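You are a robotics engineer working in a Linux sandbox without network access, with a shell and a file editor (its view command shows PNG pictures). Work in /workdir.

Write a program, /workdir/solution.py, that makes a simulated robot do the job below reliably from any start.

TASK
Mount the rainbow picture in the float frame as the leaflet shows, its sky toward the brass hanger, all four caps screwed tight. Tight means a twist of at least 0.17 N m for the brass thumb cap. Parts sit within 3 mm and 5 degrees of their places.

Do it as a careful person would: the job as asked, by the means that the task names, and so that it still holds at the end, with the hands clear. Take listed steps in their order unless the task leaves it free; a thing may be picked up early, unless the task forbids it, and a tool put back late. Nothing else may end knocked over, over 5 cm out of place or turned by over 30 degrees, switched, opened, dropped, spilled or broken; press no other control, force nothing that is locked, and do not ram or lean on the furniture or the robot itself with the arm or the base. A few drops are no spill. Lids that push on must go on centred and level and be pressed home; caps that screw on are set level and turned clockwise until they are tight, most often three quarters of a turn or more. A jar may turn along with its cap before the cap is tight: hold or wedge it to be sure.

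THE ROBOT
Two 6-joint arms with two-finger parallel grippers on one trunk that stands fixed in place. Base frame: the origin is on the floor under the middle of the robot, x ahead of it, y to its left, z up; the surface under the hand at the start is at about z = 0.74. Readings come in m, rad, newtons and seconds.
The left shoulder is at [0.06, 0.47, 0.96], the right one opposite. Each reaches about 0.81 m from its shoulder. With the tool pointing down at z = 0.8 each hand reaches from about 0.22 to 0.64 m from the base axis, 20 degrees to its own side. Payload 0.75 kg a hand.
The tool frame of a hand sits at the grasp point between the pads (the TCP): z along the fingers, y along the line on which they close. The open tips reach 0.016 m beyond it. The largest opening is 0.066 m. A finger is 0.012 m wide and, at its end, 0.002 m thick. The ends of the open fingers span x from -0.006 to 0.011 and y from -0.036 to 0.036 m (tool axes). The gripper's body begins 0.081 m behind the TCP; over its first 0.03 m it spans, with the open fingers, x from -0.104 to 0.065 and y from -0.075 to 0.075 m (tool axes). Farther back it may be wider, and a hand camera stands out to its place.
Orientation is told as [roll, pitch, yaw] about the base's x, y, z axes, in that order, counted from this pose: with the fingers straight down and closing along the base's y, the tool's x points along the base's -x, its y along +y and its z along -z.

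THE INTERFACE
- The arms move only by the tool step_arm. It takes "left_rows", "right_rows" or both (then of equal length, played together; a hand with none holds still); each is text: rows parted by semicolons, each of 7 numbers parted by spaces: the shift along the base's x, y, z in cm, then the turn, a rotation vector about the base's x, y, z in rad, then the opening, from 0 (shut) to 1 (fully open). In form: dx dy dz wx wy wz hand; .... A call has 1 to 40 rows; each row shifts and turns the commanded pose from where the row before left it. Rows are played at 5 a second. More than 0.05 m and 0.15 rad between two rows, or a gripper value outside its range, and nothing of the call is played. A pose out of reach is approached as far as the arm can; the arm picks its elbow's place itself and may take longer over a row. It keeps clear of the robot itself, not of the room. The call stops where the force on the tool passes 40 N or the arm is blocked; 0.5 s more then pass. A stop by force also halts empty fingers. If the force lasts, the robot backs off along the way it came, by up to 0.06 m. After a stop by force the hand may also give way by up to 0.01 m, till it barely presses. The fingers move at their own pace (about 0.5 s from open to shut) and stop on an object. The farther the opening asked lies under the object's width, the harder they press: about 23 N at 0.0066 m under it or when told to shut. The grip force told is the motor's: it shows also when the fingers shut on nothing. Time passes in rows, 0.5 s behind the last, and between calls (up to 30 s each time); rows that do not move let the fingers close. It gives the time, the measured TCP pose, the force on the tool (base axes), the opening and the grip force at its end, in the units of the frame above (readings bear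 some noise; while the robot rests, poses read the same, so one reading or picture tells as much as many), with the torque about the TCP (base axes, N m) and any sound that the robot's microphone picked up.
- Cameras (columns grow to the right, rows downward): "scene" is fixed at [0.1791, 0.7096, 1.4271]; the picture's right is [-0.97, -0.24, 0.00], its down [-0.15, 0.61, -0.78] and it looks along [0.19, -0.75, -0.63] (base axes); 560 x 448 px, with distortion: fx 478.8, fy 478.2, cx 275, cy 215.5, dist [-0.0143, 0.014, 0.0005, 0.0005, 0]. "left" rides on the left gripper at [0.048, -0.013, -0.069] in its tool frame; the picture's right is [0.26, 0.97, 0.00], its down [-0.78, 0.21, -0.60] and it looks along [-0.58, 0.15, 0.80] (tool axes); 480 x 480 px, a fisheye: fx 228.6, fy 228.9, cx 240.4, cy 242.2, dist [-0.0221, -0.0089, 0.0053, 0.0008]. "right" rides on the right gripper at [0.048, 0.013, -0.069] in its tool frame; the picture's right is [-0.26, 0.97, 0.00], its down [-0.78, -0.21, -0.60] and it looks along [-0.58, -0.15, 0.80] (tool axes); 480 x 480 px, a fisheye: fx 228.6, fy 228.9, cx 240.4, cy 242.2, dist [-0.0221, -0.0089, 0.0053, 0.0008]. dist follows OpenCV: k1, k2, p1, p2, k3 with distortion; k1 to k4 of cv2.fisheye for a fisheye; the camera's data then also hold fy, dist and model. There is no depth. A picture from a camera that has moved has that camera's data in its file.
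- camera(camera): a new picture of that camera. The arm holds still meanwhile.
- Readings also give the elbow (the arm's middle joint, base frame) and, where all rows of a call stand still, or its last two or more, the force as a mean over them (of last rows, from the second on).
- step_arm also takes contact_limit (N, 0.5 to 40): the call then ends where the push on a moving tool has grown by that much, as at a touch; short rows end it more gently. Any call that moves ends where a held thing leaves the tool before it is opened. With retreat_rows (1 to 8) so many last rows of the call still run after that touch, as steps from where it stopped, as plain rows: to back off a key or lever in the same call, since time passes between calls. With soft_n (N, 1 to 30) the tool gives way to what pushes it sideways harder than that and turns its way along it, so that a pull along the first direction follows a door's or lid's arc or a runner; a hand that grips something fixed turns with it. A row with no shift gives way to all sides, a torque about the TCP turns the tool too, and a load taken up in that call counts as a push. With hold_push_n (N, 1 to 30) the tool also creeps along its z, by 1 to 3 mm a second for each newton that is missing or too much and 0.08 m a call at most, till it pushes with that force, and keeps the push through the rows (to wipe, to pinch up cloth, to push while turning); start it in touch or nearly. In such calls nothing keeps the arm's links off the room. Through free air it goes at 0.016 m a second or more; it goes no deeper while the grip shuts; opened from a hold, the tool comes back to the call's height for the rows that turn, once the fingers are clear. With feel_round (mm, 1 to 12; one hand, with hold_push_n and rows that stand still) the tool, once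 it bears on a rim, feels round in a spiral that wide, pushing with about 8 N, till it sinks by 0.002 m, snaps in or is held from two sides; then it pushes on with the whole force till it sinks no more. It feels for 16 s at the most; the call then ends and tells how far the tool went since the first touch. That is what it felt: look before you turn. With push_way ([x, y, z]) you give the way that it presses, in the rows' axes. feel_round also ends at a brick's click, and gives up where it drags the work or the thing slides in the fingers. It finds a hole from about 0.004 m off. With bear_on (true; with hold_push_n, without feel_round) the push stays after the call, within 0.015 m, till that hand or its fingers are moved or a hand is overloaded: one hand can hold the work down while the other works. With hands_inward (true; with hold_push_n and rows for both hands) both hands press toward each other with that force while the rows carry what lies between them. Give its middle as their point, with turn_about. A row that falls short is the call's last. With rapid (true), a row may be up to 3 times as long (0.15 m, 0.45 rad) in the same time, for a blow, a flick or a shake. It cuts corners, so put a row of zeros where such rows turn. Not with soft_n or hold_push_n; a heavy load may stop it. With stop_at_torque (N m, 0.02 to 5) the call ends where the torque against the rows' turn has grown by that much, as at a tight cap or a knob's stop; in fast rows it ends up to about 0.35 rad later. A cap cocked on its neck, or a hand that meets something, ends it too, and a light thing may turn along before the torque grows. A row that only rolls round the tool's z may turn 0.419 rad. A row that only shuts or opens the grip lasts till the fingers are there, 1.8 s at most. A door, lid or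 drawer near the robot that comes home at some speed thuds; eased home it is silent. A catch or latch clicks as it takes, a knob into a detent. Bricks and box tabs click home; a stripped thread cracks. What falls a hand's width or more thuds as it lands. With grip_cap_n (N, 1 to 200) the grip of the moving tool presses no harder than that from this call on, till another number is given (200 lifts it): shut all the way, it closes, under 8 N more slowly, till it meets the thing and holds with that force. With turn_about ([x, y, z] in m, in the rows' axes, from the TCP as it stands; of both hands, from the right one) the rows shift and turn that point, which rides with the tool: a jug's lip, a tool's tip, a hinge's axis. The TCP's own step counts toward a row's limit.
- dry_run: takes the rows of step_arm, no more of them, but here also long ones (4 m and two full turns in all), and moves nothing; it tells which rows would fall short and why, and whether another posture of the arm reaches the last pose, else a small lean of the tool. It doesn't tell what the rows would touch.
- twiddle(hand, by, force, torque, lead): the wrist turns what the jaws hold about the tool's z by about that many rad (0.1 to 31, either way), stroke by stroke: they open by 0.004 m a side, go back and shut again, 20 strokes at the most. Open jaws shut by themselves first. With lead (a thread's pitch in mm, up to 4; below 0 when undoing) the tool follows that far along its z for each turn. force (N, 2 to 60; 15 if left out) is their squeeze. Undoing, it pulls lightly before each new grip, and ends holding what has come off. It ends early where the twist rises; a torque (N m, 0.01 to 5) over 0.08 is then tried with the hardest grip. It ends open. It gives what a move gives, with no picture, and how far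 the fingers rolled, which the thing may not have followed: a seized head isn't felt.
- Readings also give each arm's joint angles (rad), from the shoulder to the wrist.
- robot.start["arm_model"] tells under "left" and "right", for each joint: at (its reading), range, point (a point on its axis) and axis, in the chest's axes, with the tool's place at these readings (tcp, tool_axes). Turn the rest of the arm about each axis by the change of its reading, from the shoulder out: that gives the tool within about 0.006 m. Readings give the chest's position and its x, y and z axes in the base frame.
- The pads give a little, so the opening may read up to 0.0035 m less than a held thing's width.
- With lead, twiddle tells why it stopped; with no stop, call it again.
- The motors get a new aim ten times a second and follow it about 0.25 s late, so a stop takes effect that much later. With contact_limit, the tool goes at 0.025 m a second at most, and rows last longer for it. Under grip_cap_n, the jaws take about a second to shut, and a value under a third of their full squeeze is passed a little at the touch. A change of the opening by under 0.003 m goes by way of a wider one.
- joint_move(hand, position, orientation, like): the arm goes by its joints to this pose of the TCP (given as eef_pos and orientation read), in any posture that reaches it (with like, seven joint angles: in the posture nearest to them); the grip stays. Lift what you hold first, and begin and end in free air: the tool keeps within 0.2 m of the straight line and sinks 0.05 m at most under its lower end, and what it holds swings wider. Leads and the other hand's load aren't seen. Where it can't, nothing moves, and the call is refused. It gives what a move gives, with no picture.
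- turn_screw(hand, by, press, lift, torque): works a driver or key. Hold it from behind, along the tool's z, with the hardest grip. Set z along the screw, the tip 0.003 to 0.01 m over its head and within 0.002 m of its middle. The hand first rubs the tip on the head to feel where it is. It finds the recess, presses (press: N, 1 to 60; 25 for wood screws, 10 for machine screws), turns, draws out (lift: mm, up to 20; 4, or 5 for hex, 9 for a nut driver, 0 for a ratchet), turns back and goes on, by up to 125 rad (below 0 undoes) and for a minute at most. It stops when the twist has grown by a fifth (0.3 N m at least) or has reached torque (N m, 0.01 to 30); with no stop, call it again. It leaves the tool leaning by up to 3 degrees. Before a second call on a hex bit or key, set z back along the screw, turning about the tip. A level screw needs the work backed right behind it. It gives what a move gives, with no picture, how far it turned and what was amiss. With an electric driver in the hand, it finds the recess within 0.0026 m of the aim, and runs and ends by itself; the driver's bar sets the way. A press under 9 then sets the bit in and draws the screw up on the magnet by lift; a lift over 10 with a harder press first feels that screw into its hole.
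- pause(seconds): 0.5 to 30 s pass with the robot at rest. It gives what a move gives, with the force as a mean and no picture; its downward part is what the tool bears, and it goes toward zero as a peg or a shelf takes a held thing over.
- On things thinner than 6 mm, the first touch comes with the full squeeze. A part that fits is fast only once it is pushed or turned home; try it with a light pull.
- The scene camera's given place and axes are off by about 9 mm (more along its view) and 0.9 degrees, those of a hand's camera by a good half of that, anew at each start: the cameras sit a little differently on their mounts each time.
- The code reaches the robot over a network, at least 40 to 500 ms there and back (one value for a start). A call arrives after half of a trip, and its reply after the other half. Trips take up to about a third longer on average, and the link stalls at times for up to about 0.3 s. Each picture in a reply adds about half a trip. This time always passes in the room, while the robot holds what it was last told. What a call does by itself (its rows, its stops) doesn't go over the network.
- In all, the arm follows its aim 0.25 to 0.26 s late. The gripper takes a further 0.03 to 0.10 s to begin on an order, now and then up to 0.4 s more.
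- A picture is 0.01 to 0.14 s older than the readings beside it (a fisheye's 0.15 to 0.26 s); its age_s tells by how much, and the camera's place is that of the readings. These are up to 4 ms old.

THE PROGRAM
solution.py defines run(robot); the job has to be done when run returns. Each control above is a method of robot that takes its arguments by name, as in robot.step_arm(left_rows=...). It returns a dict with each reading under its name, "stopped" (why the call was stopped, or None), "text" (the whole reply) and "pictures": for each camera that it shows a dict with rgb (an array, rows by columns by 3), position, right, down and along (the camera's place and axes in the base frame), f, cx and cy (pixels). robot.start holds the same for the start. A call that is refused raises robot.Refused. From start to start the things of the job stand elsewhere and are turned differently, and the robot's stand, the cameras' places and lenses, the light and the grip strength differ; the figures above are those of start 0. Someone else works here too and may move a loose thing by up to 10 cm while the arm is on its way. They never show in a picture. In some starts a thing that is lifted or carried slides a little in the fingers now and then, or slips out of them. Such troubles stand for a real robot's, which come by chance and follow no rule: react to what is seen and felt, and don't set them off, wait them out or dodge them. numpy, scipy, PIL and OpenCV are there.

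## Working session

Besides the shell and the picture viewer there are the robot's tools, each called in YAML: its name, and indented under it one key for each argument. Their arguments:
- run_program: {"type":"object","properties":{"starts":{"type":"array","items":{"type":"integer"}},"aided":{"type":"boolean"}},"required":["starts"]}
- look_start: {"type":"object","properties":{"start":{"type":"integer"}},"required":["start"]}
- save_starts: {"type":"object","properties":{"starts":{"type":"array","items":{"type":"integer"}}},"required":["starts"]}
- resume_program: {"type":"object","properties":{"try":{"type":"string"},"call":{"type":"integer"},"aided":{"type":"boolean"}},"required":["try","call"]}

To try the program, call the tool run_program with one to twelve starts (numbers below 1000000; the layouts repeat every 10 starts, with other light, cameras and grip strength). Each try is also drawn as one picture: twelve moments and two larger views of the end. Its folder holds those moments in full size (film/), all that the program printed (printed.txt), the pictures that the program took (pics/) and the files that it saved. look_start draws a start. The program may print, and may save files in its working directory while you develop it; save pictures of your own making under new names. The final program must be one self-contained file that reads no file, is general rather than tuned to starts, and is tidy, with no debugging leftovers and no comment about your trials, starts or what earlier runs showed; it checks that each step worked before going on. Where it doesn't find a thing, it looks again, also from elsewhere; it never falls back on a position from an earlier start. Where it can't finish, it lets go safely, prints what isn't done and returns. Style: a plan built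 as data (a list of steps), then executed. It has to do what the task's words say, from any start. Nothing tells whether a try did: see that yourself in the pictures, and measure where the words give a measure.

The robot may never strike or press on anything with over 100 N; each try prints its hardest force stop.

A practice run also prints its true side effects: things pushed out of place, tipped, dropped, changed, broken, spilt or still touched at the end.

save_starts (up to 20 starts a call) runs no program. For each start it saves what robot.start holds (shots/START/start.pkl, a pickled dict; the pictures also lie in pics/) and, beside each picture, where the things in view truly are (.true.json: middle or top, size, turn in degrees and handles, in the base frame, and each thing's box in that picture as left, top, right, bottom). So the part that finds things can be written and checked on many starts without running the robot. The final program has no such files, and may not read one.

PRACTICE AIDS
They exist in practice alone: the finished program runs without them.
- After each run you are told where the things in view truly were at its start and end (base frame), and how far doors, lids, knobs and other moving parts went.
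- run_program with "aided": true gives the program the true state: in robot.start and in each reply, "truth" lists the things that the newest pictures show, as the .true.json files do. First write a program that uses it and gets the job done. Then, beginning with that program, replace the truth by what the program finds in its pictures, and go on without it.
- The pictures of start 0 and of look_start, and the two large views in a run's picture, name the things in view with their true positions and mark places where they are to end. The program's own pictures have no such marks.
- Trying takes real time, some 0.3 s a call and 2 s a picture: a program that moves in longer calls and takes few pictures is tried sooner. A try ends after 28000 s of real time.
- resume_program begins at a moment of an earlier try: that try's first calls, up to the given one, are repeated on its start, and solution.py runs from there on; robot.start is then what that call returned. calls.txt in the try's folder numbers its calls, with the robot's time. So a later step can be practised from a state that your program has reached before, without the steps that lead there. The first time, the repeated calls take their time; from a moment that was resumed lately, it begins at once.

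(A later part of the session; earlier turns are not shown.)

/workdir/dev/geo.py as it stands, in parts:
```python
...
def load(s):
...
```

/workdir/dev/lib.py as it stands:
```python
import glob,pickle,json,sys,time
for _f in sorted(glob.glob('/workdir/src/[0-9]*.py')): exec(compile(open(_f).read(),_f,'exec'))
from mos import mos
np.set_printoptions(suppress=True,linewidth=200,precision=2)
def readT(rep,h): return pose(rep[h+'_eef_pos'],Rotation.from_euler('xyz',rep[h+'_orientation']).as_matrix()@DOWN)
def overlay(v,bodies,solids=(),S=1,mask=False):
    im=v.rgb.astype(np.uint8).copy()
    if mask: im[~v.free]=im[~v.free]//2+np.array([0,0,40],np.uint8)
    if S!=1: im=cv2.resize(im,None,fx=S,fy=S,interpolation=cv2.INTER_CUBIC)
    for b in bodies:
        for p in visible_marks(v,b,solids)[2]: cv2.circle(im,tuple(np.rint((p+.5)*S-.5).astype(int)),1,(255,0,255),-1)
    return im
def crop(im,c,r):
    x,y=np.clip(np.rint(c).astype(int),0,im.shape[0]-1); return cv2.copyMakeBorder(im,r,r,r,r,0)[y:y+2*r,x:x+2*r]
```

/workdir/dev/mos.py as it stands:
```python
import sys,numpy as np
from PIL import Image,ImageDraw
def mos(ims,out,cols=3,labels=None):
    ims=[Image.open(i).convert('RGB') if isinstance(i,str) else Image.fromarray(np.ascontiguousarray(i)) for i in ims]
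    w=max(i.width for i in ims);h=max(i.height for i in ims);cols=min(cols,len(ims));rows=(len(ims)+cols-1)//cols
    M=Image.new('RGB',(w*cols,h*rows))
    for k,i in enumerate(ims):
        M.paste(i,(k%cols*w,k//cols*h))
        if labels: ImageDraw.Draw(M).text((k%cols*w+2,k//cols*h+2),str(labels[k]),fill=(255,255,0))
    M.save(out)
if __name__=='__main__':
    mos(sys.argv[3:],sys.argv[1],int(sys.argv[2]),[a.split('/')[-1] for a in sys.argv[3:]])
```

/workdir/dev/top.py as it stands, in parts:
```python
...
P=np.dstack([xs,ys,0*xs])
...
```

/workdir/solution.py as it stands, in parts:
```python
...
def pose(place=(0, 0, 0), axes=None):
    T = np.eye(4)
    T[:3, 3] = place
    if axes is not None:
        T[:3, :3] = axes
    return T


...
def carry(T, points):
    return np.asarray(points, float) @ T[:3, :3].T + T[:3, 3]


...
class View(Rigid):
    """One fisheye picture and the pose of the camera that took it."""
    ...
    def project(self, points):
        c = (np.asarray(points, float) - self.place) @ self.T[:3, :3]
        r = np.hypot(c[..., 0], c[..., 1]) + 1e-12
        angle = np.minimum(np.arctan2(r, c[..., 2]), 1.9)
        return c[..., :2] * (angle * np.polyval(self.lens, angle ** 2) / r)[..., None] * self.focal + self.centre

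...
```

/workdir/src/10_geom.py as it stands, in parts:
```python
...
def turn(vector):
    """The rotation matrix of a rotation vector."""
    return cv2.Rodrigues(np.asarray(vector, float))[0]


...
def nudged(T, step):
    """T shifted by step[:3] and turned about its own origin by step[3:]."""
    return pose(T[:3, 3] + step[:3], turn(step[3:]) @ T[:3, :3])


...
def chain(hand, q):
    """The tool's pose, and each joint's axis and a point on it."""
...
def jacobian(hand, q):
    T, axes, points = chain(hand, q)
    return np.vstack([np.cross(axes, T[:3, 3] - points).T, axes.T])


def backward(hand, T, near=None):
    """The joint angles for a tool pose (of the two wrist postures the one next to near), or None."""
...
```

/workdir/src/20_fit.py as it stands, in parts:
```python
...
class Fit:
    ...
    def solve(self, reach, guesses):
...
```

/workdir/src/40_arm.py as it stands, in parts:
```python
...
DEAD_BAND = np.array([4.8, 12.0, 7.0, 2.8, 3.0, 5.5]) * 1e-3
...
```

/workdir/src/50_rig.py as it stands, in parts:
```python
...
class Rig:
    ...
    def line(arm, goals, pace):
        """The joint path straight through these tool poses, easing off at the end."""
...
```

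```bash
cd /workdir; tail -n +18 runs/008_start0/out.txt | sed 's/\.0\b//g; s/  */ /g' | head -60; echo; tail -n +11 runs/008_start6/out.txt | sed 's/\.0\b//g; s/  */ /g' | cut -c1-170
```

```text
35 servo [-0.5 -1. 0.3 -4.2 0.5 0.7] read [ 1. -0.8 1.1]
37 servo [ 0.1 -0.3 -0.3 -4.1 0.2 0.5] read [ 0.6 -0.8 0.8]
37 [([-60, -85, 71], 122, 0)]
39 released [([-60, -85, 60], 122, 0)]
41 at [-2.5 -2.1 1.9 -9.4 38.9 11.9]
42 shut 23.3 [-1.2 -1.2 0.9] [ 22. -13. -8.] [([-62, -87, 60], 122, 0)]
43 turn [ -0. 2.3 0.6 -21.1 -8.2 -10.2] [-10.3 -10.2 9.2] [ 4. 12. 6.] [([-59, -84, 60], 70, 0)] [([13, 1, 34], -90, 0)]
44 turn [ 2.2 1.6 0.5 -40.5 -9.6 -11.4] [-5.3 -4.9 8.5] [16. 12. 10.] [([-57, -85, 60], 20, 0)] [([14, 1, 34], -89, 0)]
45 turn [ 0.9 0.6 2.4 -52.7 12.8 -3.4] [-4.4 -4.9 0.4] [-1. 10. 9.] [([-58, -85, 62], -29, 1)] [([13, 0, 35], -90, 0)]
46 open [([-58, -85, 60], -29, 0)]
48 at [ 1.5 2.6 -1.7 1.4 0.8 4.2]
49 shut 22.700000000000003 [3.8 6.9 0.5] [-7. 11. -8.] [([-57, -85, 60], -29, 0)]
50 turn [ 1.2 -0.1 -2.5 -19.5 -13.6 -14.3] [-6.9 -7.8 0.3] [20. 2. 11.] [([-58, -88, 60], -80, 0)] [([13, -3, 34], -90, 0)]
51 turn [ 0.5 -2.7 -2.3 -43.7 -5.3 -11.4] [-3.9 -4.5 3.9] [16. -2. 17.] [([-61, -90, 60], -129, 0)] [([12, -5, 34], -90, 0)]
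52 turn [ -0.6 -3.7 0.2 -53.6 21.1 -8.3] [-6.1 -6.6 -3.4] [ 4. -8. 13.] [([-62, -88, 62], -179, 1)] [([11, -5, 35], -91, 1)]
53 open [([-62, -89, 60], -179, 0)]
55 at [-0.3 2.8 -0.3 -0.8 -0.4 -0.8]
56 shut 22.5 [5.2 7.4 0. ] [-24. 16. -12.] [([-57, -87, 60], -179, 0)]
57 turn [ 1.7 -0.6 -1.3 -14.2 -12.7 -8. ] [-6. -6.3 0.6] [ 10. -15. 12.] [([-57, -91, 59], 132, 0)] [([15, -5, 34], -90, 0)]
58 turn [ 0.6 -5.1 -1.4 -43.3 0.8 -21. ] [-5.7 -6.8 3.2] [30. 3. 7.] [([-61, -93, 59], 83, 0)] [([11, -8, 34], -90, 0)]
59 turn [ -1.2 -6.2 0.1 -51.9 22.8 -10. ] [-3.4 -3.1 -0.2] [-21. 1. 19.] [([-63, -90, 60], 34, 0)] [([11, -7, 34], -91, 0)]
60 open [([-63, -90, 59], 34, 0)]
62 at [ 1.6 -1.7 1.1 8.2 -6.1 -6.8]
63 shut 23.099999999999998 [4.4 7.2 0.1] [-8. 10. -3.] [([-61, -90, 59], 35, 0)]
64 turn [ -1. -1.5 -0.1 -17.5 -1.3 -3.2] [-6.2 -6.4 5.2] [ 2. 27. 9.] [([-61, -90, 59], -14, 0)] [([12, -6, 34], -91, 0)]
65 turn [ -0.2 -2.5 -0.3 -28.5 -2. -10.3] [-4.3 -3.3 5.6] [21. 12. 5.] [([-60, -92, 59], -64, 0)] [([13, -7, 34], -90, 0)]
66 turn [ -0.6 -3.4 1.8 -40.8 13.5 -7.3] [-1.7 -1.9 -0.1] [-11. 9. 11.] [([-60, -94, 60], -113, 0)] [([12, -9, 35], -90, 0)]
67 open [([-60, -94, 59], -113, 0)]
69 at [ 0.5 -0.3 -0.9 -1.7 -0. -3.4]
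70 shut 22.700000000000003 [ 6.1 7. -0.4] [ -3. 10. -12.] [([-60, -94, 59], -113, 0)]
71 turn [ 0.2 -0.6 -1.6 -12.3 -0.6 -9.7] [-7. -7.7 3.3] [15. 6. 11.] [([-63, -96, 59], -164, 0)] [([10, -12, 34], -91, 0)]
72 turn [ -0.3 -2.6 -1.9 -31.7 -2.4 -6.9] [0.8 1.4 5.8] [-6. 11. 17.] [([-66, -95, 58], 145, 0)] [([8, -13, 34], -92, 0)]
73 turn [ -2.8 -3.8 -0.3 -45.7 20. -5.8] [-3.6 -4.1 0.6] [-4. 15. 9.] [([-69, -92, 60], 95, 0)] [([7, -11, 35], -93, 0)]
74 open [([-69, -93, 58], 95, 0)]
76 at [ 0.5 -1.3 -0.2 0. 8.9 -7.8]
77 shut 22.5 [3.8 5.2 0.8] [-17. 11. 4.] [([-64, -90, 58], 107, 0)]
78 turn [ -4.1 0.1 -1.2 -26. -1.1 11.6] [-11.5 -11.7 6.9] [11. -9. 19.] [([-62, -89, 58], 58, 0)] [([13, -6, 34], -92, 0)]
79 turn [ -2.5 0.7 -0.7 -42.6 -0.7 6.5] [-6.7 -5.2 4.2] [19. 1. 10.] [([-56, -91, 58], 8, 0)] [([17, -7, 34], -90, 0)]
80 turn [ -1.9 -0.7 0.2 -46.5 18.6 9.5] [-2.9 -3.2 -2.3] [-8. 1. 15.] [([-55, -98, 59], -42, 0)] [([16, -12, 34], -90, 0)]
81 open [([-56, -98, 58], -42, 0)]
83 at [ 1.3 0. -0.6 2.2 -12. 2.2]
84 shut 21.8 [ 6.2 6.8 -0.8] [ 0. 10. -11.] [([-61, -100, 58], -33, 0)]
85 turn [ 3.2 -0.1 -1. -8.6 -6.3 -3.4] [-3.9 -5.2 0.9] [ 15. -12. 20.] [([-67, -103, 58], -82, 0)] [([7, -20, 34], -92, 0)]
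86 turn [ 2.3 -3.8 -1.2 -29.4 -2.2 -6.4] [-0.5 -2.9 8.1] [15. 11. 13.] [([-75, -101, 58], -132, 0)] [([2, -21, 34], -94, 0)]
87 turn [ -2. -4.3 -0.7 -42.3 20.7 -12.3] [-5.2 -6.8 0.2] [ 30. -11. 7.] [([-80, -93, 58], 177, 0)] [([0, -15, 34], -96, 0)]
88 open [([-80, -93, 58], 177, 0)]
90 at [-3.6 7.4 -0.6 8.8 14. 7.1]
91 shut 0 [-2.2 -1.5 1.5] [ 13. 1. -11.] [([-68, -118, 58], 180, 0)]
92 turn [ 5.9 -7.7 -1.9 -29.3 -12.1 -7.5] [-4. -5.1 2.6] [ 9. -5. 7.] [([-68, -118, 58], 180, 0)] [([4, -33, 34], -90, 0)]
93 turn [ 5.4 -9. -1.1 -43.1 9. -4.4] [-0.5 -1.3 5.5] [-5. -4. 17.] [([-68, -118, 58], 180, 0)] [([4, -33, 34], -90, 0)]
94 turn [ 5.4 -10.6 -0.9 -41.2 25.3 -16.4] [ 0.7 -0.9 -1. ] [-9. 6. 17.] [([-69, -119, 58], 179, 0)] [([3, -34, 34], -90, 0)]
95 open [([-77, -131, 58], 180, 0)]
97 at [ 2.5 -2.8 -0.6 -1.2 -8.4 3. ]
98 shut 0.1 [ 3.3 5.1 -3.7] [ 6. -7. 0.] [([-76, -132, 58], 180, 0)]
99 turn [ 2.1 -3.7 -2.8 -21.5 2.1 -12.7] [-6.6 -7.5 0.5] [11. -5. 8.] [([-76, -132, 58], 180, 0)] [([-5, -46, 34], -89, 0)]
100 turn [ 0.7 -4.6 -3.2 -32.7 11.3 -8.6] [-2.2 -1.8 3.2] [ 2. -12. 14.] [([-76, -132, 58], 180, 0)] [([-5, -46, 34], -89, 0)]
101 turn [ -0.5 -6.2 -2.4 -39.9 29.1 -11.6] [-2.1 -2.7 -3.5] [11. -7. 11.] [([-76, -132, 58], 180, 0)] [([-5, -46, 34], -89, 0)]
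102 open [([-79, -137, 58], -180, 0)]
104 at [ 2.9 -3.1 -0.7 -6.8 2.1 -13.8]
105 shut 0.2 [ 6.4 5.1 -3.7] [ -5. 13. -10.] [([-79, -137, 58], -180, 0)]

20 servo [-0.3 0.3 -2.5 -0.3 -2.5 -3.9] read [ 0.5 -0.1 -0.6]
21 in [([-70, 270, 36], -90, 0)] [-4.7 -0.2 5.4]
22 raised [([-70, 266, 43], -90, 9)] [-2.5 -0.8 4.7]
23 shut 5.3 [([-70, 264, 44], -90, 11)] [-3.2 -0.4 3.3]
25 lifted 3.5 [([-68, 238, 114], -90, 6)] 6.081640099145808
25 expect [-66.9 244.4 101.3]
28 servo [ -1.4 -1.7 -2.3 -13.2 1.4 -5.4] read [1.3 0.8 0.2]
30 servo [-0.5 2.3 -0. 1.9 0.8 2.2] read [ 0.9 -0.3 0.1]
33 watch right 0.64 0.91 moved [ 0.2 -4.7 7.9 -83.4 6.8 -12.2] at [-3.2 6.2 86.1] [ 8.2 0.6 -1.3] [([-3, 7, 88], -91, 8)] [([12, 0, 34], -90, 0)]
33 miss [-4.6 7.1 14.6 -4.6 9. 16. ]
35 watch right 0.69 0.92 moved [ 0.1 0.1 0.1 0.3 -0.4 -2.7] at [-0.2 -2. 79.6] [12.2 -0. -0.6] [([0, -2, 82], -90, 12)] [([12, 0, 34], -90, 0)]
35 miss [-0.6 0.3 3. -0.6 1. 3. ]
37 watch right 0.71 0.92 moved [ 0.4 0.1 -0.1 1.5 -0.4 0.3] at [ 1.1 -2.9 80.3] [12.1 0. -0. ] [([1, -3, 83], -90, 12)] [([12, 0, 34], -90, 0)]
37 miss [ 1.6 -0.1 3.8 1.6 -0.7 3.8]
39 watch right 0.7 0.92 moved [ 0.1 0.4 -0.5 -0.2 1.8 2.3] at [-1.9 -3.2 81.2] [11.9 -0.1 -0.4] [([-2, -3, 84], -90, 12)] [([12, 0, 34], -90, 0)]
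39 miss [-2. -0.9 4.9 -2. -0.8 4.9]
41 watch right 0.7 0.92 moved [-0.4 -0.1 0.6 -2.1 -0.6 -0.7] at [-2.2 -3.1 80.1] [11.9 0. -0.5] [([-2, -3, 83], -90, 12)] [([12, 0, 34], -90, 0)]
41 miss [-2.5 -0.8 3.8 -2.5 -0.7 3.9]
42 down [-4.8 5.6 2.5] 3.8
43 watch right 0.71 0.93 moved [ -0.2 -0.6 2. -27.6 -6.4 0.2] at [ 0.5 -3.4 74.1] [12. -0.5 -0.5] [([0, -3, 77], -90, 12)] [([12, 0, 34], -90, 0)]
45 hinged
46 watch right 0.68 0.88 moved [0.7 1.2 0.2 0.2 5.6 2.4] at [ 0.9 0.3 55.8] [ 6. 0.3 -0.3] [([1, 0, 58], -90, 6)] [([12, 0, 34], -90, 0)]
47 watch left 0.4 0.68 moved [-0.4 2.3 0.6 -5. -0.1 1.8] at [ 0.6 2.5 56.5] [ 5.7 0.3 -0.2] [([1, 0, 58], -90, 6)] [([12, 0, 34], -90, 0)]
48 level
49 watch right 0.57 0.9 moved [ 0.6 0.7 -3.4 -26.4 -3. -5.1] at [ 0.6 0.5 44.7] [-0.5 -0.2 -0.2] [([1, 1, 47], -90, 1)] [([12, 0, 34], -90, 0)]
50 watch left 0.47 0.91 moved [ 0. 0.6 0.3 -5.3 -0.3 3.8] at [ 0.6 1.1 45. ] [-0.8 -0.2 -0. ] [([1, 1, 47], -90, 1)] [([12, 0, 34], -90, 0)]
52 lowered [([-1, 0, 32], -90, 1)] [([12, 0, 34], -90, 0)] [-0.1 0.8 -5. ] [-5.2 -3.1 -0.1]
53 lowered [([0, 0, 26], -90, 0)] [([12, 0, 34], -90, 0)] [ 8.3 -6.8 -6.1] [ 7.8 5. -6.2]
54 !! step_arm None {'left hand out of reach, approached as far as the arm can': 'row 8 (row 8: joint 6 at its end (1 is at the shoulder); short by 0.009 m and 0 rad)'}
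56 watch right 0.83 0.95 moved [-0.2 0.4 1. 2.8 2.7 -6.5] at [-0.3 0. 23.2] [ 0.2 0.2 -0.2] [([0, 0, 26], -90, 0)] [([12, 0, 34], -90, 0)]
57 watch left 0.71 0.94 moved [ 0.1 0.3 0.2 -3. 1.2 2.9] at [-0.2 0.4 23.4] [-0. 0.2 -0. ] [([0, 0, 26], -90, 0)] [([12, 0, 34], -90, 0)]
63 servo [ 0.5 -0.2 -0.9 5.3 3.9 -1.7] read [0.8 0.3 0.4]
64 in [([-70, -270, 35], -90, 0)] [-5.9 1.9 4.5]
65 raised [([-70, -268, 43], -90, 9)] [-5.3 3.1 5. ]
66 shut 5.1000000000000005 [([-70, -266, 44], -90, 11)] [-4.2 1.1 7.1]
68 lifted 3.4 [([-68, -241, 114], -90, 7)] 6.258111400000257
68 expect [ -67.9 -244.1 101.8]
71 servo [-0.1 -1.8 1.7 -9.1 -7.3 -1.1] read [ 0.8 0.6 -0.6]
74 watch left 0.72 0.18 moved [ 2.9 -5.3 3.4 1.9 22.8 20.1] at [ 18.7 -34.2 82.1] [-12.6 2. -1.6] [([16, -25, 94], -92, 6)] [([12, 0, 34], -90, 0)]
74 miss [ 21. -38.9 2.9 21.1 -35.2 6.6]
76 watch left 0.74 0.16 moved [ 0.9 0.5 0.2 -5.5 3.1 4.4] at [ 24.2 -16.2 82.1] [-12.7 0.9 -2.8] [([24, -9, 92], -97, 7)] [([12, 0, 34], -90, 0)]
76 miss [ 28.2 -22. 4.1 28.4 -15.9 5.2]
78 watch left 0.7 0.18 moved [ 1.6 1.5 4.4 7.3 27.7 -19.9] at [-39.5 36.5 80.5] [-11.8 1.6 4.5] [([-37, 41, 83], -92, 9)] [([12, 0, 34], -90, 0)]
78 miss [-46.2 38.6 2.3 -45.8 29.6 6.7]
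80 watch left 0.55 0.2 moved [-1. 1.5 1.1 28.8 6.8 17.9] at [-3.6 7.2 84.6] [-9.9 -0.6 1.7] [([0, 11, 87], -96, 9)] [([12, 0, 34], -90, 0)]
80 miss [-5.5 7.3 11.8 -5.5 3.7 10.9]
82 watch left 0.63 0.22 moved [ -1.2 1.5 -0.5 -11.5 -2.6 -3.8] at [ 0.5 3.9 79. ] [-12.4 -0.4 -0.3] [([6, 6, 82], -98, 10)] [([12, 0, 34], -90, 0)]
82 miss [1.5 1.2 2.5 1.5 1.7 1.7]
83 down [-2.1 -1.9 -7.1] 3.6
84 watch left 0.66 0.31 moved [ 2.4 0.8 1.3 11.9 4. 5.5] at [ 2.9 3.5 73.9] [-13.5 0.4 0. ] [([6, 5, 78], -98, 10)] [([12, 0, 34], -90, 0)]
86 hinged
87 watch left 0.65 0.32 moved [ 0.7 2.2 6.5 2.1 22.8 -21.8] at [ 0.2 3.1 62.1] [-5.9 1.4 -1.2] [([7, 4, 66], -95, 4)] [([12, 0, 34], -90, 0)]
88 watch right 0.48 0.53 moved [ 5.2 -5. 3.3 21.7 -30.9 -75.8] at [ 5.5 -1.9 65.4] [-4.6 -0.2 -5.6] [([7, 4, 66], -95, 4)] [([12, 0, 34], -90, 0)]
89 level
90 watch left 0.57 0.27 moved [ 4.5 -6.4 2.8 -45.6 -10.5 17.3] at [ 3.7 -6.6 51. ] [-3.6 -0.6 0.9] [([7, 3, 60], -95, 0)] [([12, 0, 34], -90, 0)]
91 watch right 0.62 0.46 moved [ 4.8 3.2 2.4 93.7 -38.3 -80.2] at [ 8.5 -3.4 53.4] [ 1.7 -2.7 -3.8] [([7, 3, 60], -95, 0)] [([12, 0, 34], -90, 0)]
93 lowered [([7, 3, 60], -95, 0)] [([12, 0, 34], -90, 0)] [-0.4 -1.4 0.1] [-5.3 5.2 2.1]
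94 lowered [([6, 3, 60], -94, 0)] [([12, 0, 34], -90, 0)] [ 6.7 6.3 -1.6] [ 8.5 -8.5 -5.6]
96 !! step_arm None {'left hand out of reach, approached as far as the arm can': 'row 4 (row 4: joint 6 at its end (1 is at the shoulder); short by 0.008 m and 0.017 rad)
97 watch left 0.66 0.35 moved [ 6.5 -3.3 -17. 32. 0.8 -13.5] at [ 6.4 -3.2 10.2] [ 1.8 0. -0.9] [([5, 2, 60], -94, 0)] [([12, 0, 34], -90, 0)]
98 watch right 0.79 0.44 moved [ 5.3 -10.8 3.1 -34.5 -8.1 -38. ] at [ 11.7 -14. 13.4] [-0.1 -0.5 -3. ] [([5, 2, 60], -94, 0)] [([12, 0, 34], -90, 0)]
```

```bash
cd /workdir/dev
cat > cmd.py <<'E'
from lib import *
def track(d,h):
    L=pickle.load(open(d+'/log.pkl','rb'))['log']; C=readT(L[0][2],h); q=np.delete(L[0][2][h+'_joint angles'],2); qc=backward(h,C,q); out=[]; dr=np.zeros(6)
    for i,(n,k,r) in enumerate(L[1:],1):
        if n=='step_arm' and k.get(h+'_rows'):
            for row in k[h+'_rows'].split(';'):
                v=np.array(row.split(),float); C=nudged(C,np.r_[v[:3]/100,v[3:6]]); q2=backward(h,C,qc)
                if q2 is None: return out
                dr=np.clip(dr+(q2-qc)/DEAD_BAND,-1,1); qc=q2
            if r['stopped'] or 'reach' in r['text']: break
            q=np.delete(r[h+'_joint angles'],2); out.append((i,qc,q,dr))
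    return out
if __name__=='__main__':
    o=track('../runs/008_start0','right')
    for i,qc,q,dr in o[:34]: print(i,q,((q-qc)*1e3).round(),((q-qc+dr*DEAD_BAND)*1e3).round())
E
mv cmd.py cmdtrack.py; python3 cmdtrack.py
```

```text
9 [ 0.52  0.03  1.93  0.03  1.17 -0.03] [ -5.   8. -18.  20.  24. -10.] [ -9.  -4. -11.  23.  21. -16.]
11 [ 0.42  0.24  2.1   0.53  0.57 -1.24] [ -7. -11. -20.   7.  52.  -5.] [-12.   1. -13.  10.  49. -11.]
13 [0.33 0.09 2.18 0.14 1.   0.7 ] [  3. -18.   3.   2.   9.  -2.] [ -2. -30.  10.  -1.  12.   3.]
15 [ 0.31 -0.18  2.19  0.01  1.12 -0.03] [-10.  -9. -13.  22.  23. -13.] [-14. -21.  -6.  19.  26. -18.]
17 [ 0.27  0.56  1.55  0.01  1.03 -0.28] [ -5. -13.  13.  29.  18. -16.] [-10.  -1.   6.  27.  15. -22.]
18 [ 0.27  0.59  1.57 -0.    0.96 -0.28] [ -4. -13.  -1.  27.  15. -29.] [ -9.  -1.   6.  24.  12. -23.]
19 [ 0.26  0.61  1.57  0.01  0.94 -0.28] [ -5. -17.   3.  27.  13. -21.] [-10.  -5.  10.  30.  10. -26.]
20 [ 0.27  0.62  1.57 -0.    0.92 -0.28] [-12. -18.  21.  29.   9. -31.] [ -9.  -6.  14.  27.   6. -25.]
22 [ 0.27  0.62  1.57  0.01  0.93 -0.28] [-13.   2.   6.  26.  10. -18.] [ -8.  -4.  13.  29.  13. -24.]
24 [ 0.27  0.68  1.58  0.01  0.87 -0.28] [ -4. -15.   2.  36.  18. -37.] [ -9.  -3.   9.  34.  15. -31.]
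26 [ 0.27  0.68  1.58  0.01  0.86 -0.28] [ -6. -15.   5.  36.  11. -37.] [-11.  -3.  12.  34.   8. -31.]
28 [ 0.27  0.52  1.52 -0.01  1.1  -0.27] [-12.  16.   9.  25.  17. -26.] [ -9.   4.   2.  24.  20. -22.]
29 [ 0.86  0.45  1.67 -0.02  1.01  0.33] [ -9.   6.   1.  14.   8. -17.] [ -4.  -6.   8.  11.   5. -11.]
30 [0.86 0.48 1.71 0.01 0.92 0.31] [ -0. -23.  13.  17.  -3. -13.] [ -5. -11.  20.  20.  -6. -18.]
32 [ 0.86  0.49  1.71 -0.    0.93  0.32] [-10. -21.  26.  17.  -1. -18.] [ -5.  -9.  19.  14.   2. -13.]
34 [0.86 0.49 1.71 0.01 0.92 0.31] [ 1.  4. 10. 13.  3. -8.] [ -4.  -8.  17.  15.  -0. -14.]
36 [0.86 0.49 1.71 0.01 0.92 0.31] [ -5.   3.  12.  21.  -7. -20.] [ -6.  -9.  19.  18.  -4. -15.]
38 [0.86 0.51 1.71 0.   0.9  0.31] [ -8. -23.   9.  19.   4. -22.] [ -4. -11.  16.  17.   1. -16.]
39 [0.86 0.51 1.71 0.   0.9  0.31] [ -8. -20.  11.  19.  -0. -22.] [ -4.  -8.  18.  17.  -3. -16.]
40 [ 0.86  0.51  1.7   0.03  0.94 -1.37] [ -7.  13. -15.  22.  52. -13.] [ -5.   1.  -8.  25.  52. -18.]
42 [ 0.86  0.51  1.7   0.03  0.95 -1.37] [ -7.  13. -17.  20.  56. -19.] [ -5.   1. -10.  23.  56. -24.]
43 [ 0.88  0.52  1.69 -0.02  0.92 -0.43] [ -4. -22.  10.  38.  36. -36.] [ -5. -10.   3.  35.  39. -31.]
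44 [ 0.87  0.53  1.68 -0.04  0.94  0.44] [ -1. -33.  19.  15.  -2. -16.] [ -6. -21.  12.  18.   1. -10.]
45 [ 0.87  0.53  1.67 -0.03  0.98  1.29] [ 10. -17.  24. -14.  -0.   7.] [  5. -19.  17. -12.   3.  12.]
46 [ 0.87  0.53  1.67 -0.03  0.97  1.29] [ 10. -17.  24. -14.  -4.   7.] [  5. -19.  17. -12.  -1.  12.]
47 [ 0.87  0.52  1.71  0.    0.9  -1.34] [ -8.  23. -26.  27.  52. -23.] [-12.  11. -19.  30.  49. -28.]
49 [ 0.87  0.51  1.71  0.    0.9  -1.34] [ -8.  21. -24.  27.  54. -23.] [-12.   9. -17.  30.  51. -28.]
50 [ 0.87  0.52  1.71 -0.03  0.91 -0.43] [ -6. -11.   8.  36.  21. -36.] [ -7.   1.   1.  33.  24. -30.]
51 [ 0.87  0.52  1.7  -0.04  0.94  0.44] [ -4. -25.  23.  15.  -9. -20.] [ -8. -13.  16.  18.  -6. -15.]
52 [ 0.86  0.52  1.68 -0.02  0.97  1.29] [ 7. -9. 28. -9. -3.  3.] [  2. -13.  21.  -7.  -0.   8.]
53 [ 0.86  0.52  1.68 -0.02  0.96  1.3 ] [ 7. -9. 26. -7. -7. 12.] [  2. -13.  19.  -5.  -4.  17.]
54 [ 0.88  0.51  1.71  0.    0.9  -1.32] [  0.  20. -21.  26.  55. -14.] [ -5.   8. -14.  29.  52. -19.]
56 [ 0.87  0.51  1.71  0.    0.9  -1.33] [ -3.  19. -18.  28.  54. -19.] [ -8.   7. -11.  31.  51. -24.]
57 [ 0.87  0.51  1.71 -0.02  0.91 -0.44] [ -5.  -9.   2.  34.  24. -42.] [ -5.   3.  -5.  31.  27. -36.]
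```

```bash
cd /workdir/dev && cat > cmdfit.py <<'E'
from lib import *
from scipy.optimize import least_squares
def rowsof(d,h):
    L=pickle.load(open(d+'/log.pkl','rb'))['log']; out=[]
    for i,(n,k,r) in enumerate(L[1:],1):
        if n=='step_arm' and k.get(h+'_rows'):
            if r['stopped'] or 'reach' in r['text']: break
            out.append((i,[np.array(row.split(),float) for row in k[h+'_rows'].split(';')],np.delete(r[h+'_joint angles'],2),r[h+'_gripper_width'],r[h+'_grasp_force']))
    return L[0][2],out
def levers(h,q):
    T,a,p=chain(h,q); P=[p[2],p[3],T[:3,3]-.1*T[:3,2]]
    tq=lambda pt:(np.cross(pt-p,-Z)*a).sum(1)
    hand=tq(P[2]); cam=tq(P[2]-T[:3,0]*.1)-hand
    F=np.zeros((6,8)); F[1,0]=tq(P[0])[1]; F[1,1]=hand[1]; F[2,2]=hand[2]; F[3,3]=hand[3]; F[4,4]=hand[4]; F[3,5]=cam[3]; F[4,6]=cam[4]; F[5,7]=cam[5]
    return F
def sim(S,calls,h,e):
    C=nudged(readT(S,h),e); qc=backward(h,C,np.delete(S[h+'_joint angles'],2)); dr=np.zeros(6); o=[]
    for i,rows,q,w,g in calls:
        for v in rows:
            C=nudged(C,np.r_[v[:3]/100,v[3:6]]); q2=backward(h,C,qc); dr=np.clip(dr+(q2-qc)/DEAD_BAND,-1,1); qc=q2
        if g<5: o.append((q-qc,np.hstack([levers(h,q),-np.diag(dr)])))
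    return np.array([a for a,b in o]),np.array([b for a,b in o])
if __name__=='__main__':
  for d,h,n in (('008_start0','right',50),('008_start6','right',99),('008_start6','left',99),('008_start3','right',99),('008_start3','left',99),('007_start21','right',40)):
    S,calls=rowsof('../runs/'+d,h); calls=calls[:n]
    def res(e,show=False):
        y,F=sim(S,calls,h,e); F=F.reshape(-1,14); y=y.ravel(); c=np.linalg.solve(F.T@F+np.eye(14)*1e-3,F.T@y)
        if show: print(d,h,len(y)//6,'e',(e*1e3).round(1),'ori',np.array(S[h+'_orientation'])*1e3,'\n   c',(c*1e3).round(1),'sd',((y-F@c).reshape(-1,6).std(0)*1e3).round(1),'\n   q0-qc0',((backward(h,readT(S,h))-backward(h,nudged(readT(S,h),e)))*1e3).round(1))
        return y-F@c
    res(least_squares(res,np.zeros(6),diff_step=None,x_scale=.01).x,True)
E
python3 cmdfit.py
```

```text
008_start0 right 22 e [ -0.4   0.4  11.4  19.9 -15.7  -3.3] ori [-19.  14.   7.] 
   c [ 25.4  40.3  10.2 117.8   8.4  19.1  11.4 -44.4   3.5  11.5   6.6   1.3   1.4   6.1] sd [1.9 3.4 2.8 2.4 3.  3.3] 
   q0-qc0 [-1.5 22.2  2.4  0.9  0.7 -4.9]
008_start6 right 21 e [  1.    1.2   9.2  16.7 -17.6   4.9] ori [-16.  16.   3.] 
   c [36.6 26.6 34.8  2.4 79.7  0.8 -8.6 20.7  5.  10.3  7.8  3.1  1.9  7.3] sd [3.1 3.5 3.3 3.8 2.5 4. ] 
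   q0-qc0 [-0.3 14.3 10.7 -0.5 -0.7  4.7]
008_start6 left 12 e [  2.   -1.5   8.1 -13.2 -16.4   1.6] ori [14. 17. -3.] 
   c [ 41.8  20.8  46.5  80.5  66.  -29.2 -17.2  53.2   5.8  11.2   7.6   5.9   2.5   9.8] sd [1.5 2.3 2.  2.1 2.1 4.2] 
   q0-qc0 [-0.  10.7 12.7  0.9 -2.3 -1.8]
008_start3 right 22 e [  1.5   1.    6.2   6.7 -17.2  -1.2] ori [-9. 17.  2.] 
   c [39.2 26.3 34.1 77.4 66.2 27.1  3.3 35.9  7.2 12.   7.7  1.6  2.2  6.1] sd [1.6 2.3 2.4 3.2 2.8 4.1] 
   q0-qc0 [-0.9  8.8 11.4 -1.1 -1.7 -1.9]Traceback (most recent call last):
  File "/workdir/dev/cmdfit.py", line 30, in <module>
    res(least_squares(res,np.zeros(6),diff_step=None,x_scale=.01).x,True)
        ~~~~~~~~~~~~~^^^^^^^^^^^^^^^^^^^^^^^^^^^^^^^^^^^^^^^^^^^^
    return func(*args, **kwargs)
    result = trf(vector_fun.fun, vector_fun.jac, x0, f0, J0, lb, ub, ftol, xtol,
                 gtol, max_nfev, x_scale, loss_function, tr_solver,
                 tr_options.copy(), verbose, callback=callback_wrapped)
    return trf_no_bounds(
        fun, jac, x0, f0, J0, ftol, xtol, gtol, max_nfev, x_scale,
        loss_function, tr_solver, tr_options, verbose, callback=callback)
    f_new = fun(x_new)
    self._update_fun()
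    ~~~~~~~~~~~~~~~~^^
    self.f = self.fun_wrapped(xp_copy(self.x))
             ~~~~~~~~~~~~~~~~^^^^^^^^^^^^^^^^^
    return np.atleast_1d(self.fun(x))
                         ~~~~~~~~^^^
    return self.f(x, *self.args, **self.kwargs)
           ~~~~~~^^^^^^^^^^^^^^^^^^^^^^^^^^^^^^
  File "/workdir/dev/cmdfit.py", line 27, in res
    y,F=sim(S,calls,h,e); F=F.reshape(-1,14); y=y.ravel(); c=np.linalg.solve(F.T@F+np.eye(14)*1e-3,F.T@y)
        ~~~^^^^^^^^^^^^^
  File "/workdir/dev/cmdfit.py", line 20, in sim
    C=nudged(C,np.r_[v[:3]/100,v[3:6]]); q2=backward(h,C,qc); dr=np.clip(dr+(q2-qc)/DEAD_BAND,-1,1); qc=q2
                                                                             ~~^~~
TypeError: unsupported operand type(s) for -: 'NoneType' and 'NoneType'
```

```bash
cd /workdir/dev && cat > id2.py <<'E'
from lib import *
D=pickle.load(open('../runs/007_start21/log.pkl','rb'))['extra']
c=np.array([d[0] for d in D])*1e3; q=np.array([d[1] for d in D])*1e3; n=np.array([d[2] for d in D])
e=q-c; e-=np.median(e,0)
im=np.full((700,1500,3),255,np.uint8)
for j in range(6):
    ox,oy=250+j%3*500,175+j//3*350
    # prior error (q_prev - c_new) against joint motion
    x=-(q[:-1,j]-c[1:,j]-np.median((q-c)[:,j])); y=np.diff(q[:,j]); S=[16,8,11,20,20,14][j]
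    cv2.line(im,(ox-240,oy),(ox+240,oy),(0,0,0)); cv2.line(im,(ox,oy-170),(ox,oy+170),(0,0,0))
    for k in range(-30,31,5):
        if abs(k*S)<240: cv2.line(im,(ox+k*S,oy-4),(ox+k*S,oy+4),(0,0,0))
        if abs(k*S)<170: cv2.line(im,(ox-4,oy+k*S),(ox+4,oy+k*S),(0,0,0))
    for a,b,m in zip(x,y,n[1:]): cv2.circle(im,(int(ox+a*S),int(oy-b*S)),2,(255,0,0) if m==1 else (0,0,255),-1)
mos([im],'a.png')
E
python3 id2.py
```

```text
(no output)
```

View /workdir/dev/a.png

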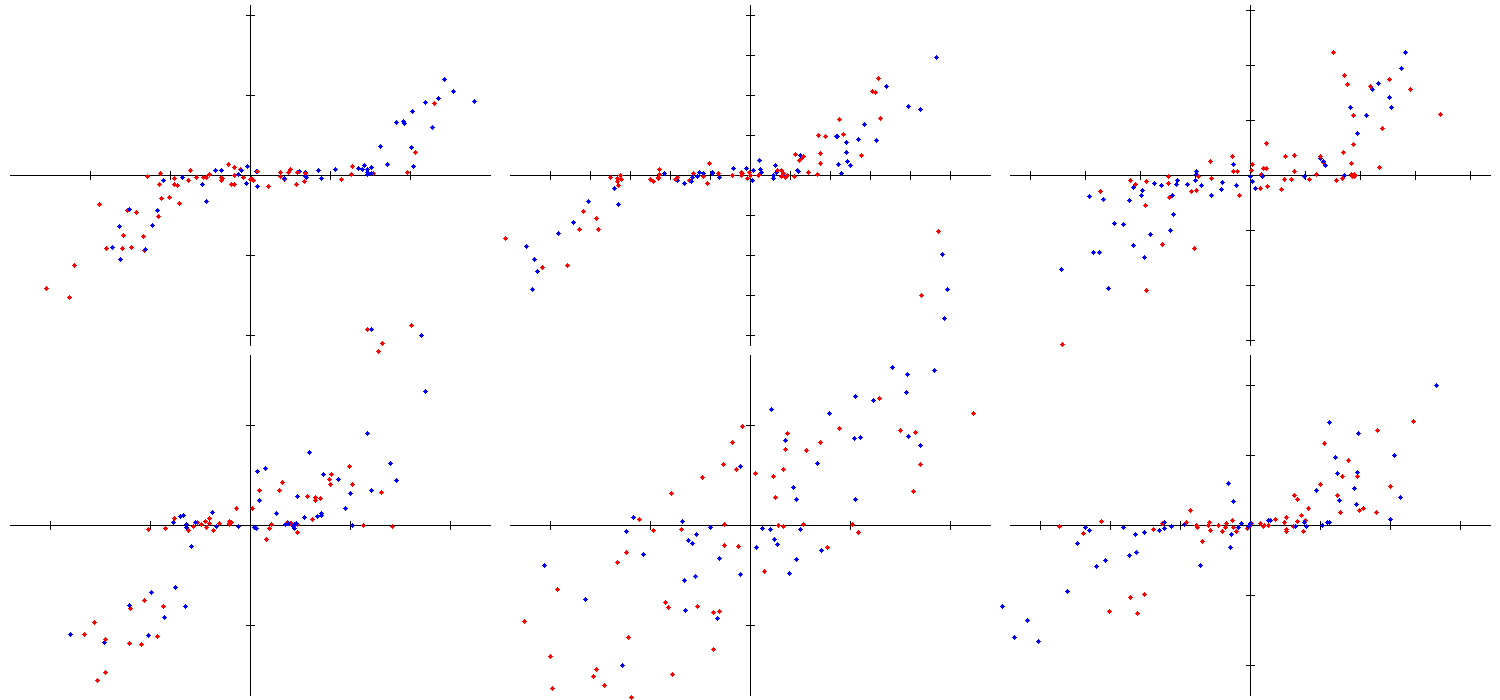

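```bash
cd /workdir/dev && cat > id3.py <<'E'
from lib import *
P=pickle.load(open('../runs/007_start21/log.pkl','rb')); D=P['extra']
c=np.array([d[0] for d in D])*1e3; q=np.array([d[1] for d in D])*1e3
dq=np.vstack([np.zeros(6),np.diff(q,axis=0)]); R=np.full(c.shape,np.nan)
for j in range(6):
    m=np.abs(dq[:,j])>1.2; F=np.column_stack([np.ones(m.sum()),-np.sign(dq[m,j]),(c[m]-c.mean(0))[:,[j,5] if j!=5 else [j]]])
    k=np.linalg.lstsq(F,(q-c)[m,j],rcond=None)[0]; R[m,j]=(q-c)[m,j]-F@k; r=R[:,j]
    print(j,m.sum(),k,'sd %.1f'%np.nanstd(r),'ac',np.array([np.nanmean(r[l:]*r[:-l])/np.nanvar(r) for l in (1,2,3,5)]))
C=np.array([[np.nanmean(R[:,i]*R[:,j]) for j in range(6)] for i in range(6)]); print(C/np.sqrt(np.outer(C.diagonal(),C.diagonal())))
J=jacobian('right',c[0]/1e3); print(np.sqrt(np.abs((J@C@J.T).diagonal())))
print([r for n,k,r in P['log'] if n=='step_arm'][20]['text'])
E
python3 id3.py; cd ..; tail -n +11 runs/008_start3/out.txt | sed 's/\.0\b//g; s/  */ /g' | cut -c1-150 | grep -E "miss|watch|!!|lifted" | cut -c1-130
```

```text
0 38 [-3.47  5.17 -0.04 -0.01] sd 1.1 ac [ 0.17 -0.15 -0.31  0.13]
1 49 [14.62 11.48  0.03  0.12] sd 2.9 ac [-0.06  0.19  0.15  0.31]
2 59 [ 9.35  4.06 -0.01 -0.1 ] sd 3.7 ac [0.09 0.14 0.11 0.08]
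3 52 [-1.07  0.6  -0.04 -0.02] sd 2.0 ac [-0.03  0.05 -0.01  0.02]
4 84 [-5.58 -0.54  0.02  0.01] sd 3.3 ac [0.23 0.09 0.1  0.11]
5 42 [-4.45  3.74 -0.08] sd 3.0 ac [ 0.33  0.07  0.63 -0.22]
[[ 1.   -0.01  0.07 -0.2   0.12  0.15]
 [-0.01  1.   -0.56 -0.16  0.48  0.11]
 [ 0.07 -0.56  1.   -0.04 -0.62  0.02]
 [-0.2  -0.16 -0.04  1.    0.05 -0.53]
 [ 0.12  0.48 -0.62  0.05  1.   -0.22]
 [ 0.15  0.11  0.02 -0.53 -0.22  1.  ]]
[0.78 0.68 1.23 3.2  2.97 2.86]
time: 34.6
left_eef_pos: [0.3491, 0.2525, 0.992]
left_orientation: [-0.004, -0.002, 0.002]
left_wrist_force: [1.4, -1.8, -0.3]
left_ft_torque: [0.05, 0.02, 0.05]
left_gripper_width: 0.066
left_grasp_force: 0.1
left_joint angles: [0.644, 0.03, 0.0, 1.763, 0.003, 1.346, 0.642]
left_elbow: [0.1142, 0.4293, 1.2585]
right_eef_pos: [0.424, -0.1343, 0.846]
right_orientation: [-0.007, 0.045, 0.47]
right_wrist_force: [7.9, 6.7, -2.1]
right_ft_torque: [-0.02, -0.06, 0.08]
right_gripper_width: 0.066
right_grasp_force: 0.0
right_joint angles: [0.742, 0.648, 0.0, 1.326, 0.007, 1.215, 0.269]
right_elbow: [0.2282, -0.3141, 1.1627]
right joints allow a turn about the tool's z of: [2.793, -3.316]
chest position: [-0.0001, 0.0001, 0.96]
chest axes: [[1.0, 0.0, 0.0], [0.0, 1.0, 0.0], [0.0, 0.0, 1.0]]
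27 lifted 3.4 [([-68, 238, 111], -90, 7)] 6.445922331739421
35 watch right 0.64 0.91 moved [ 0.6 -2.5 6.3 -72.8 7.3 -13.9] at [-2.7 6.7 82.1] [ 8.4 0.7 -1.4] [([-3, 7, 84], -91, 8)] [([12, 0
35 miss [-4.7 9. 10.1 -4.7 12.2 11.8]
37 watch right 0.66 0.91 moved [-0. 0. 0.5 -0.3 -0.7 -1. ] at [ 0. -3.6 77.2] [12.3 -0.3 0.1] [([0, -4, 80], -90, 12)] [([12, 0, 3
37 miss [0.5 0.9 0.8 0.5 1.3 0.1]
39 watch right 0.7 0.91 moved [-0.1 0.3 -0.2 1.4 1.4 2. ] at [ 1. -4.5 80.5] [12.2 0.1 0.5] [([1, -5, 83], -89, 12)] [([12, 0, 34]
39 miss [ 2. 0.1 3.7 2. -0.1 3.9]
41 watch right 0.71 0.91 moved [-0.3 0.3 -0.2 0.9 -0.2 -1.1] at [-1.3 -4.6 80.6] [12. -0.2 0.4] [([-1, -5, 83], -89, 12)] [([12, 0
41 miss [-0.4 -0.5 4.4 -0.4 -0.2 4. ]
43 watch right 0.68 0.91 moved [ 0.4 -0.4 2. -23. -0.8 0. ] at [-0. -4.5 75.8] [12.4 0.3 0.4] [([0, -5, 78], -89, 12)] [([12, 0, 3
46 watch right 0.65 0.88 moved [ 1.6 3. 0.6 24.6 8.3 -13.4] at [ 0.7 0.2 56.2] [ 7.4 0.5 -0.4] [([1, 0, 59], -90, 7)] [([12, 0, 34
47 watch left 0.34 0.74 moved [-1.2 -0.1 0.8 -9.3 -4.2 -4.5] at [-0.5 0.1 57. ] [ 6.9 0.2 -0.6] [([1, 0, 59], -90, 7)] [([12, 0, 3
49 watch right 0.6 0.86 moved [ 1.4 1.3 -1.8 12.4 -1.6 -11.7] at [ 0.8 0.1 46.4] [ 1.7 -0.1 -0.4] [([1, 0, 49], -90, 2)] [([12, 0,
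50 watch left 0.35 0.89 moved [-1.1 0.5 0.5 -4.8 -5.2 0.4] at [-0.3 0.6 46.8] [ 1.4 -0.4 -0.4] [([1, 0, 49], -90, 2)] [([12, 0, 34
54 !! step_arm None {'left hand out of reach, approached as far as the arm can': 'row 5 (row 5: joint 6 at its end (1 is at the sh
56 watch right 0.76 0.94 moved [-0.8 0.2 0.9 3.1 3.5 -1.1] at [-0.9 -0.3 23.1] [ 0.2 0.2 -0.1] [([-1, -1, 26], -90, 0)] [([12, 0, 
57 watch left 0.64 0.9 moved [-0.1 0.3 0.7 -4. -4.1 4. ] at [-1. 0. 23.8] [-0. -0. 0.1] [([-1, -1, 26], -90, 0)] [([12, 0, 34], -9
58 !! step_arm None {'left hand out of reach, approached as far as the arm can': 'row 1 (row 1: joint 6 at its end (1 is at the sh
70 lifted 3.7 [([-68, -241, 116], -90, 7)] 6.441060362129399
73 !! step_arm None {'left hand out of reach, approached as far as the arm can': 'row 2 (row 2: joint 6 at its end (1 is at the sh
75 !! step_arm None {'left hand out of reach, approached as far as the arm can': 'row 2 (row 2: joint 6 at its end (1 is at the sh
79 watch left 0.6 0.6 moved [-0.4 9.1 11.4 84.9 -1.2 4.3] at [-3.2 -0.2 93. ] [-7.8 0.5 0.8] [([-3, -5, 94], -89, 8)] [([12, 0, 34
79 miss [-4.5 -0.7 22.1 -4.4 -2.3 23.3]
81 watch left 0.61 0.77 moved [ 0.2 -4.8 0.3 3.9 5.8 0.8] at [ 0.7 -2.8 81.2] [-12.2 0.3 -0.1] [([1, -3, 83], -90, 12)] [([12, 0, 
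81 miss [ 0.6 -5.2 4.2 0.6 -5.3 4.8]
83 watch left 0.61 0.77 moved [ 0.2 -0.1 -0.3 -1. 2.5 -0.2] at [-0.6 2.8 81.2] [-11.8 -0. -0.2] [([-1, 3, 83], -90, 12)] [([12, 0,
83 miss [-0.6 0.4 5.1 -0.6 0.6 5. ]
85 watch left 0.6 0.78 moved [ 0. -0. 0.1 -0.3 -3.5 -0. ] at [ 0.4 2.8 72.1] [-13.8 -0. -0.2] [([0, 3, 74], -90, 14)] [([12, 0, 34
88 watch left 0.62 0.84 moved [ 0.6 1.1 -6.8 -106.9 -2.9 -4.6] at [ 0.8 2. 48.8] [-12.1 -0.2 -0. ] [([1, 2, 50], -90, 12)] [([12, 
89 watch right 0.5 0.58 moved [ 0.1 -0.7 -0.7 -2.9 1.6 3. ] at [ 0.9 1.3 48.1] [-12.3 -0.1 0.1] [([0, 2, 50], -90, 12)] [([12, 0, 
91 watch left 0.63 0.85 moved [ 0.7 -0.6 -10.7 -80. -2.3 3.5] at [ 0.7 -0.5 37.4] [-5.6 -0.1 0.2] [([1, 0, 39], -90, 6)] [([12, 0,
92 watch right 0.57 0.74 moved [ 1.9 0.1 -1.2 1.7 14.7 1.3] at [ 2.6 -0.4 36.3] [-5.5 0.7 0.3] [([1, 0, 39], -90, 6)] [([12, 0, 34
98 watch left 0.8 0.84 moved [-0.3 2.2 2.3 6.4 4.2 0.4] at [-0.1 1.4 29.5] [ 0.4 0.2 -0. ] [([0, 1, 30], -90, 0)] [([12, 0, 34], -
99 watch right 0.75 0.87 moved [ -0.2 -0.5 -0.8 -13.9 1.4 -0.5] at [-0.3 0.9 28.7] [-0.4 0.3 -0.1] [([0, 1, 30], -90, 0)] [([12, 0
```

```bash
cd /workdir && for d in runs/008_*; do ls -l --time-style=full-iso $d/solution.py $d/log.pkl $d/film.png $d/pics/000_scene.png $(ls $d/pics/*.png | tail -1) | awk '{print $7,$9}'; done
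cd dev; cat > hs.py <<'E'
from lib import *
P=pickle.load(open('../runs/008_start0/log.pkl','rb')); ims=[]
B=[((-.028,-.075,-.105),(.022,.075,-.081)),((-.104,-.024,-.135),(-.058,.024,-.092)),((-.03,-.03,-.2),(.03,.03,-.1)),((.03,-.005,-.1),(.065,.031,-.065))]
for vT,AT,w,i in P['extra']:
    v=View(P['log'][i][2]['pictures']['left']); v.T=vT; im=cv2.resize(np.clip(255*(v.rgb/255)**.55,0,255).astype(np.uint8),None,fx=1.6,fy=1.6)
    for lo,hi in B:
        C=np.array(list(itertools.product(*zip(lo,hi))))
        for a,b in itertools.combinations(C,2):
            if (a!=b).sum()==1: cv2.polylines(im,[np.int32(v.project(carry(AT,np.linspace(a,b,8)))*1.6)],False,(0,255,0))
    ims.append(im)
mos(ims,'a.png',2)
E
python3 hs.py
```

```text
00:00:00.000000000 runs/008_start0/film.png
14:26:58.640996244 runs/008_start0/log.pkl
00:00:00.000000000 runs/008_start0/pics/000_scene.png
00:00:00.000000000 runs/008_start0/pics/185_left.png
14:19:16.902204509 runs/008_start0/solution.py
00:00:00.000000000 runs/008_start3/film.png
14:23:58.424988643 runs/008_start3/log.pkl
00:00:00.000000000 runs/008_start3/pics/000_scene.png
00:00:00.000000000 runs/008_start3/pics/121_right.png
14:19:16.846524069 runs/008_start3/solution.py
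00:00:00.000000000 runs/008_start6/film.png
14:23:26.560987299 runs/008_start6/log.pkl
00:00:00.000000000 runs/008_start6/pics/000_scene.png
00:00:00.000000000 runs/008_start6/pics/117_right.png
14:19:16.153378004 runs/008_start6/solution.py
```

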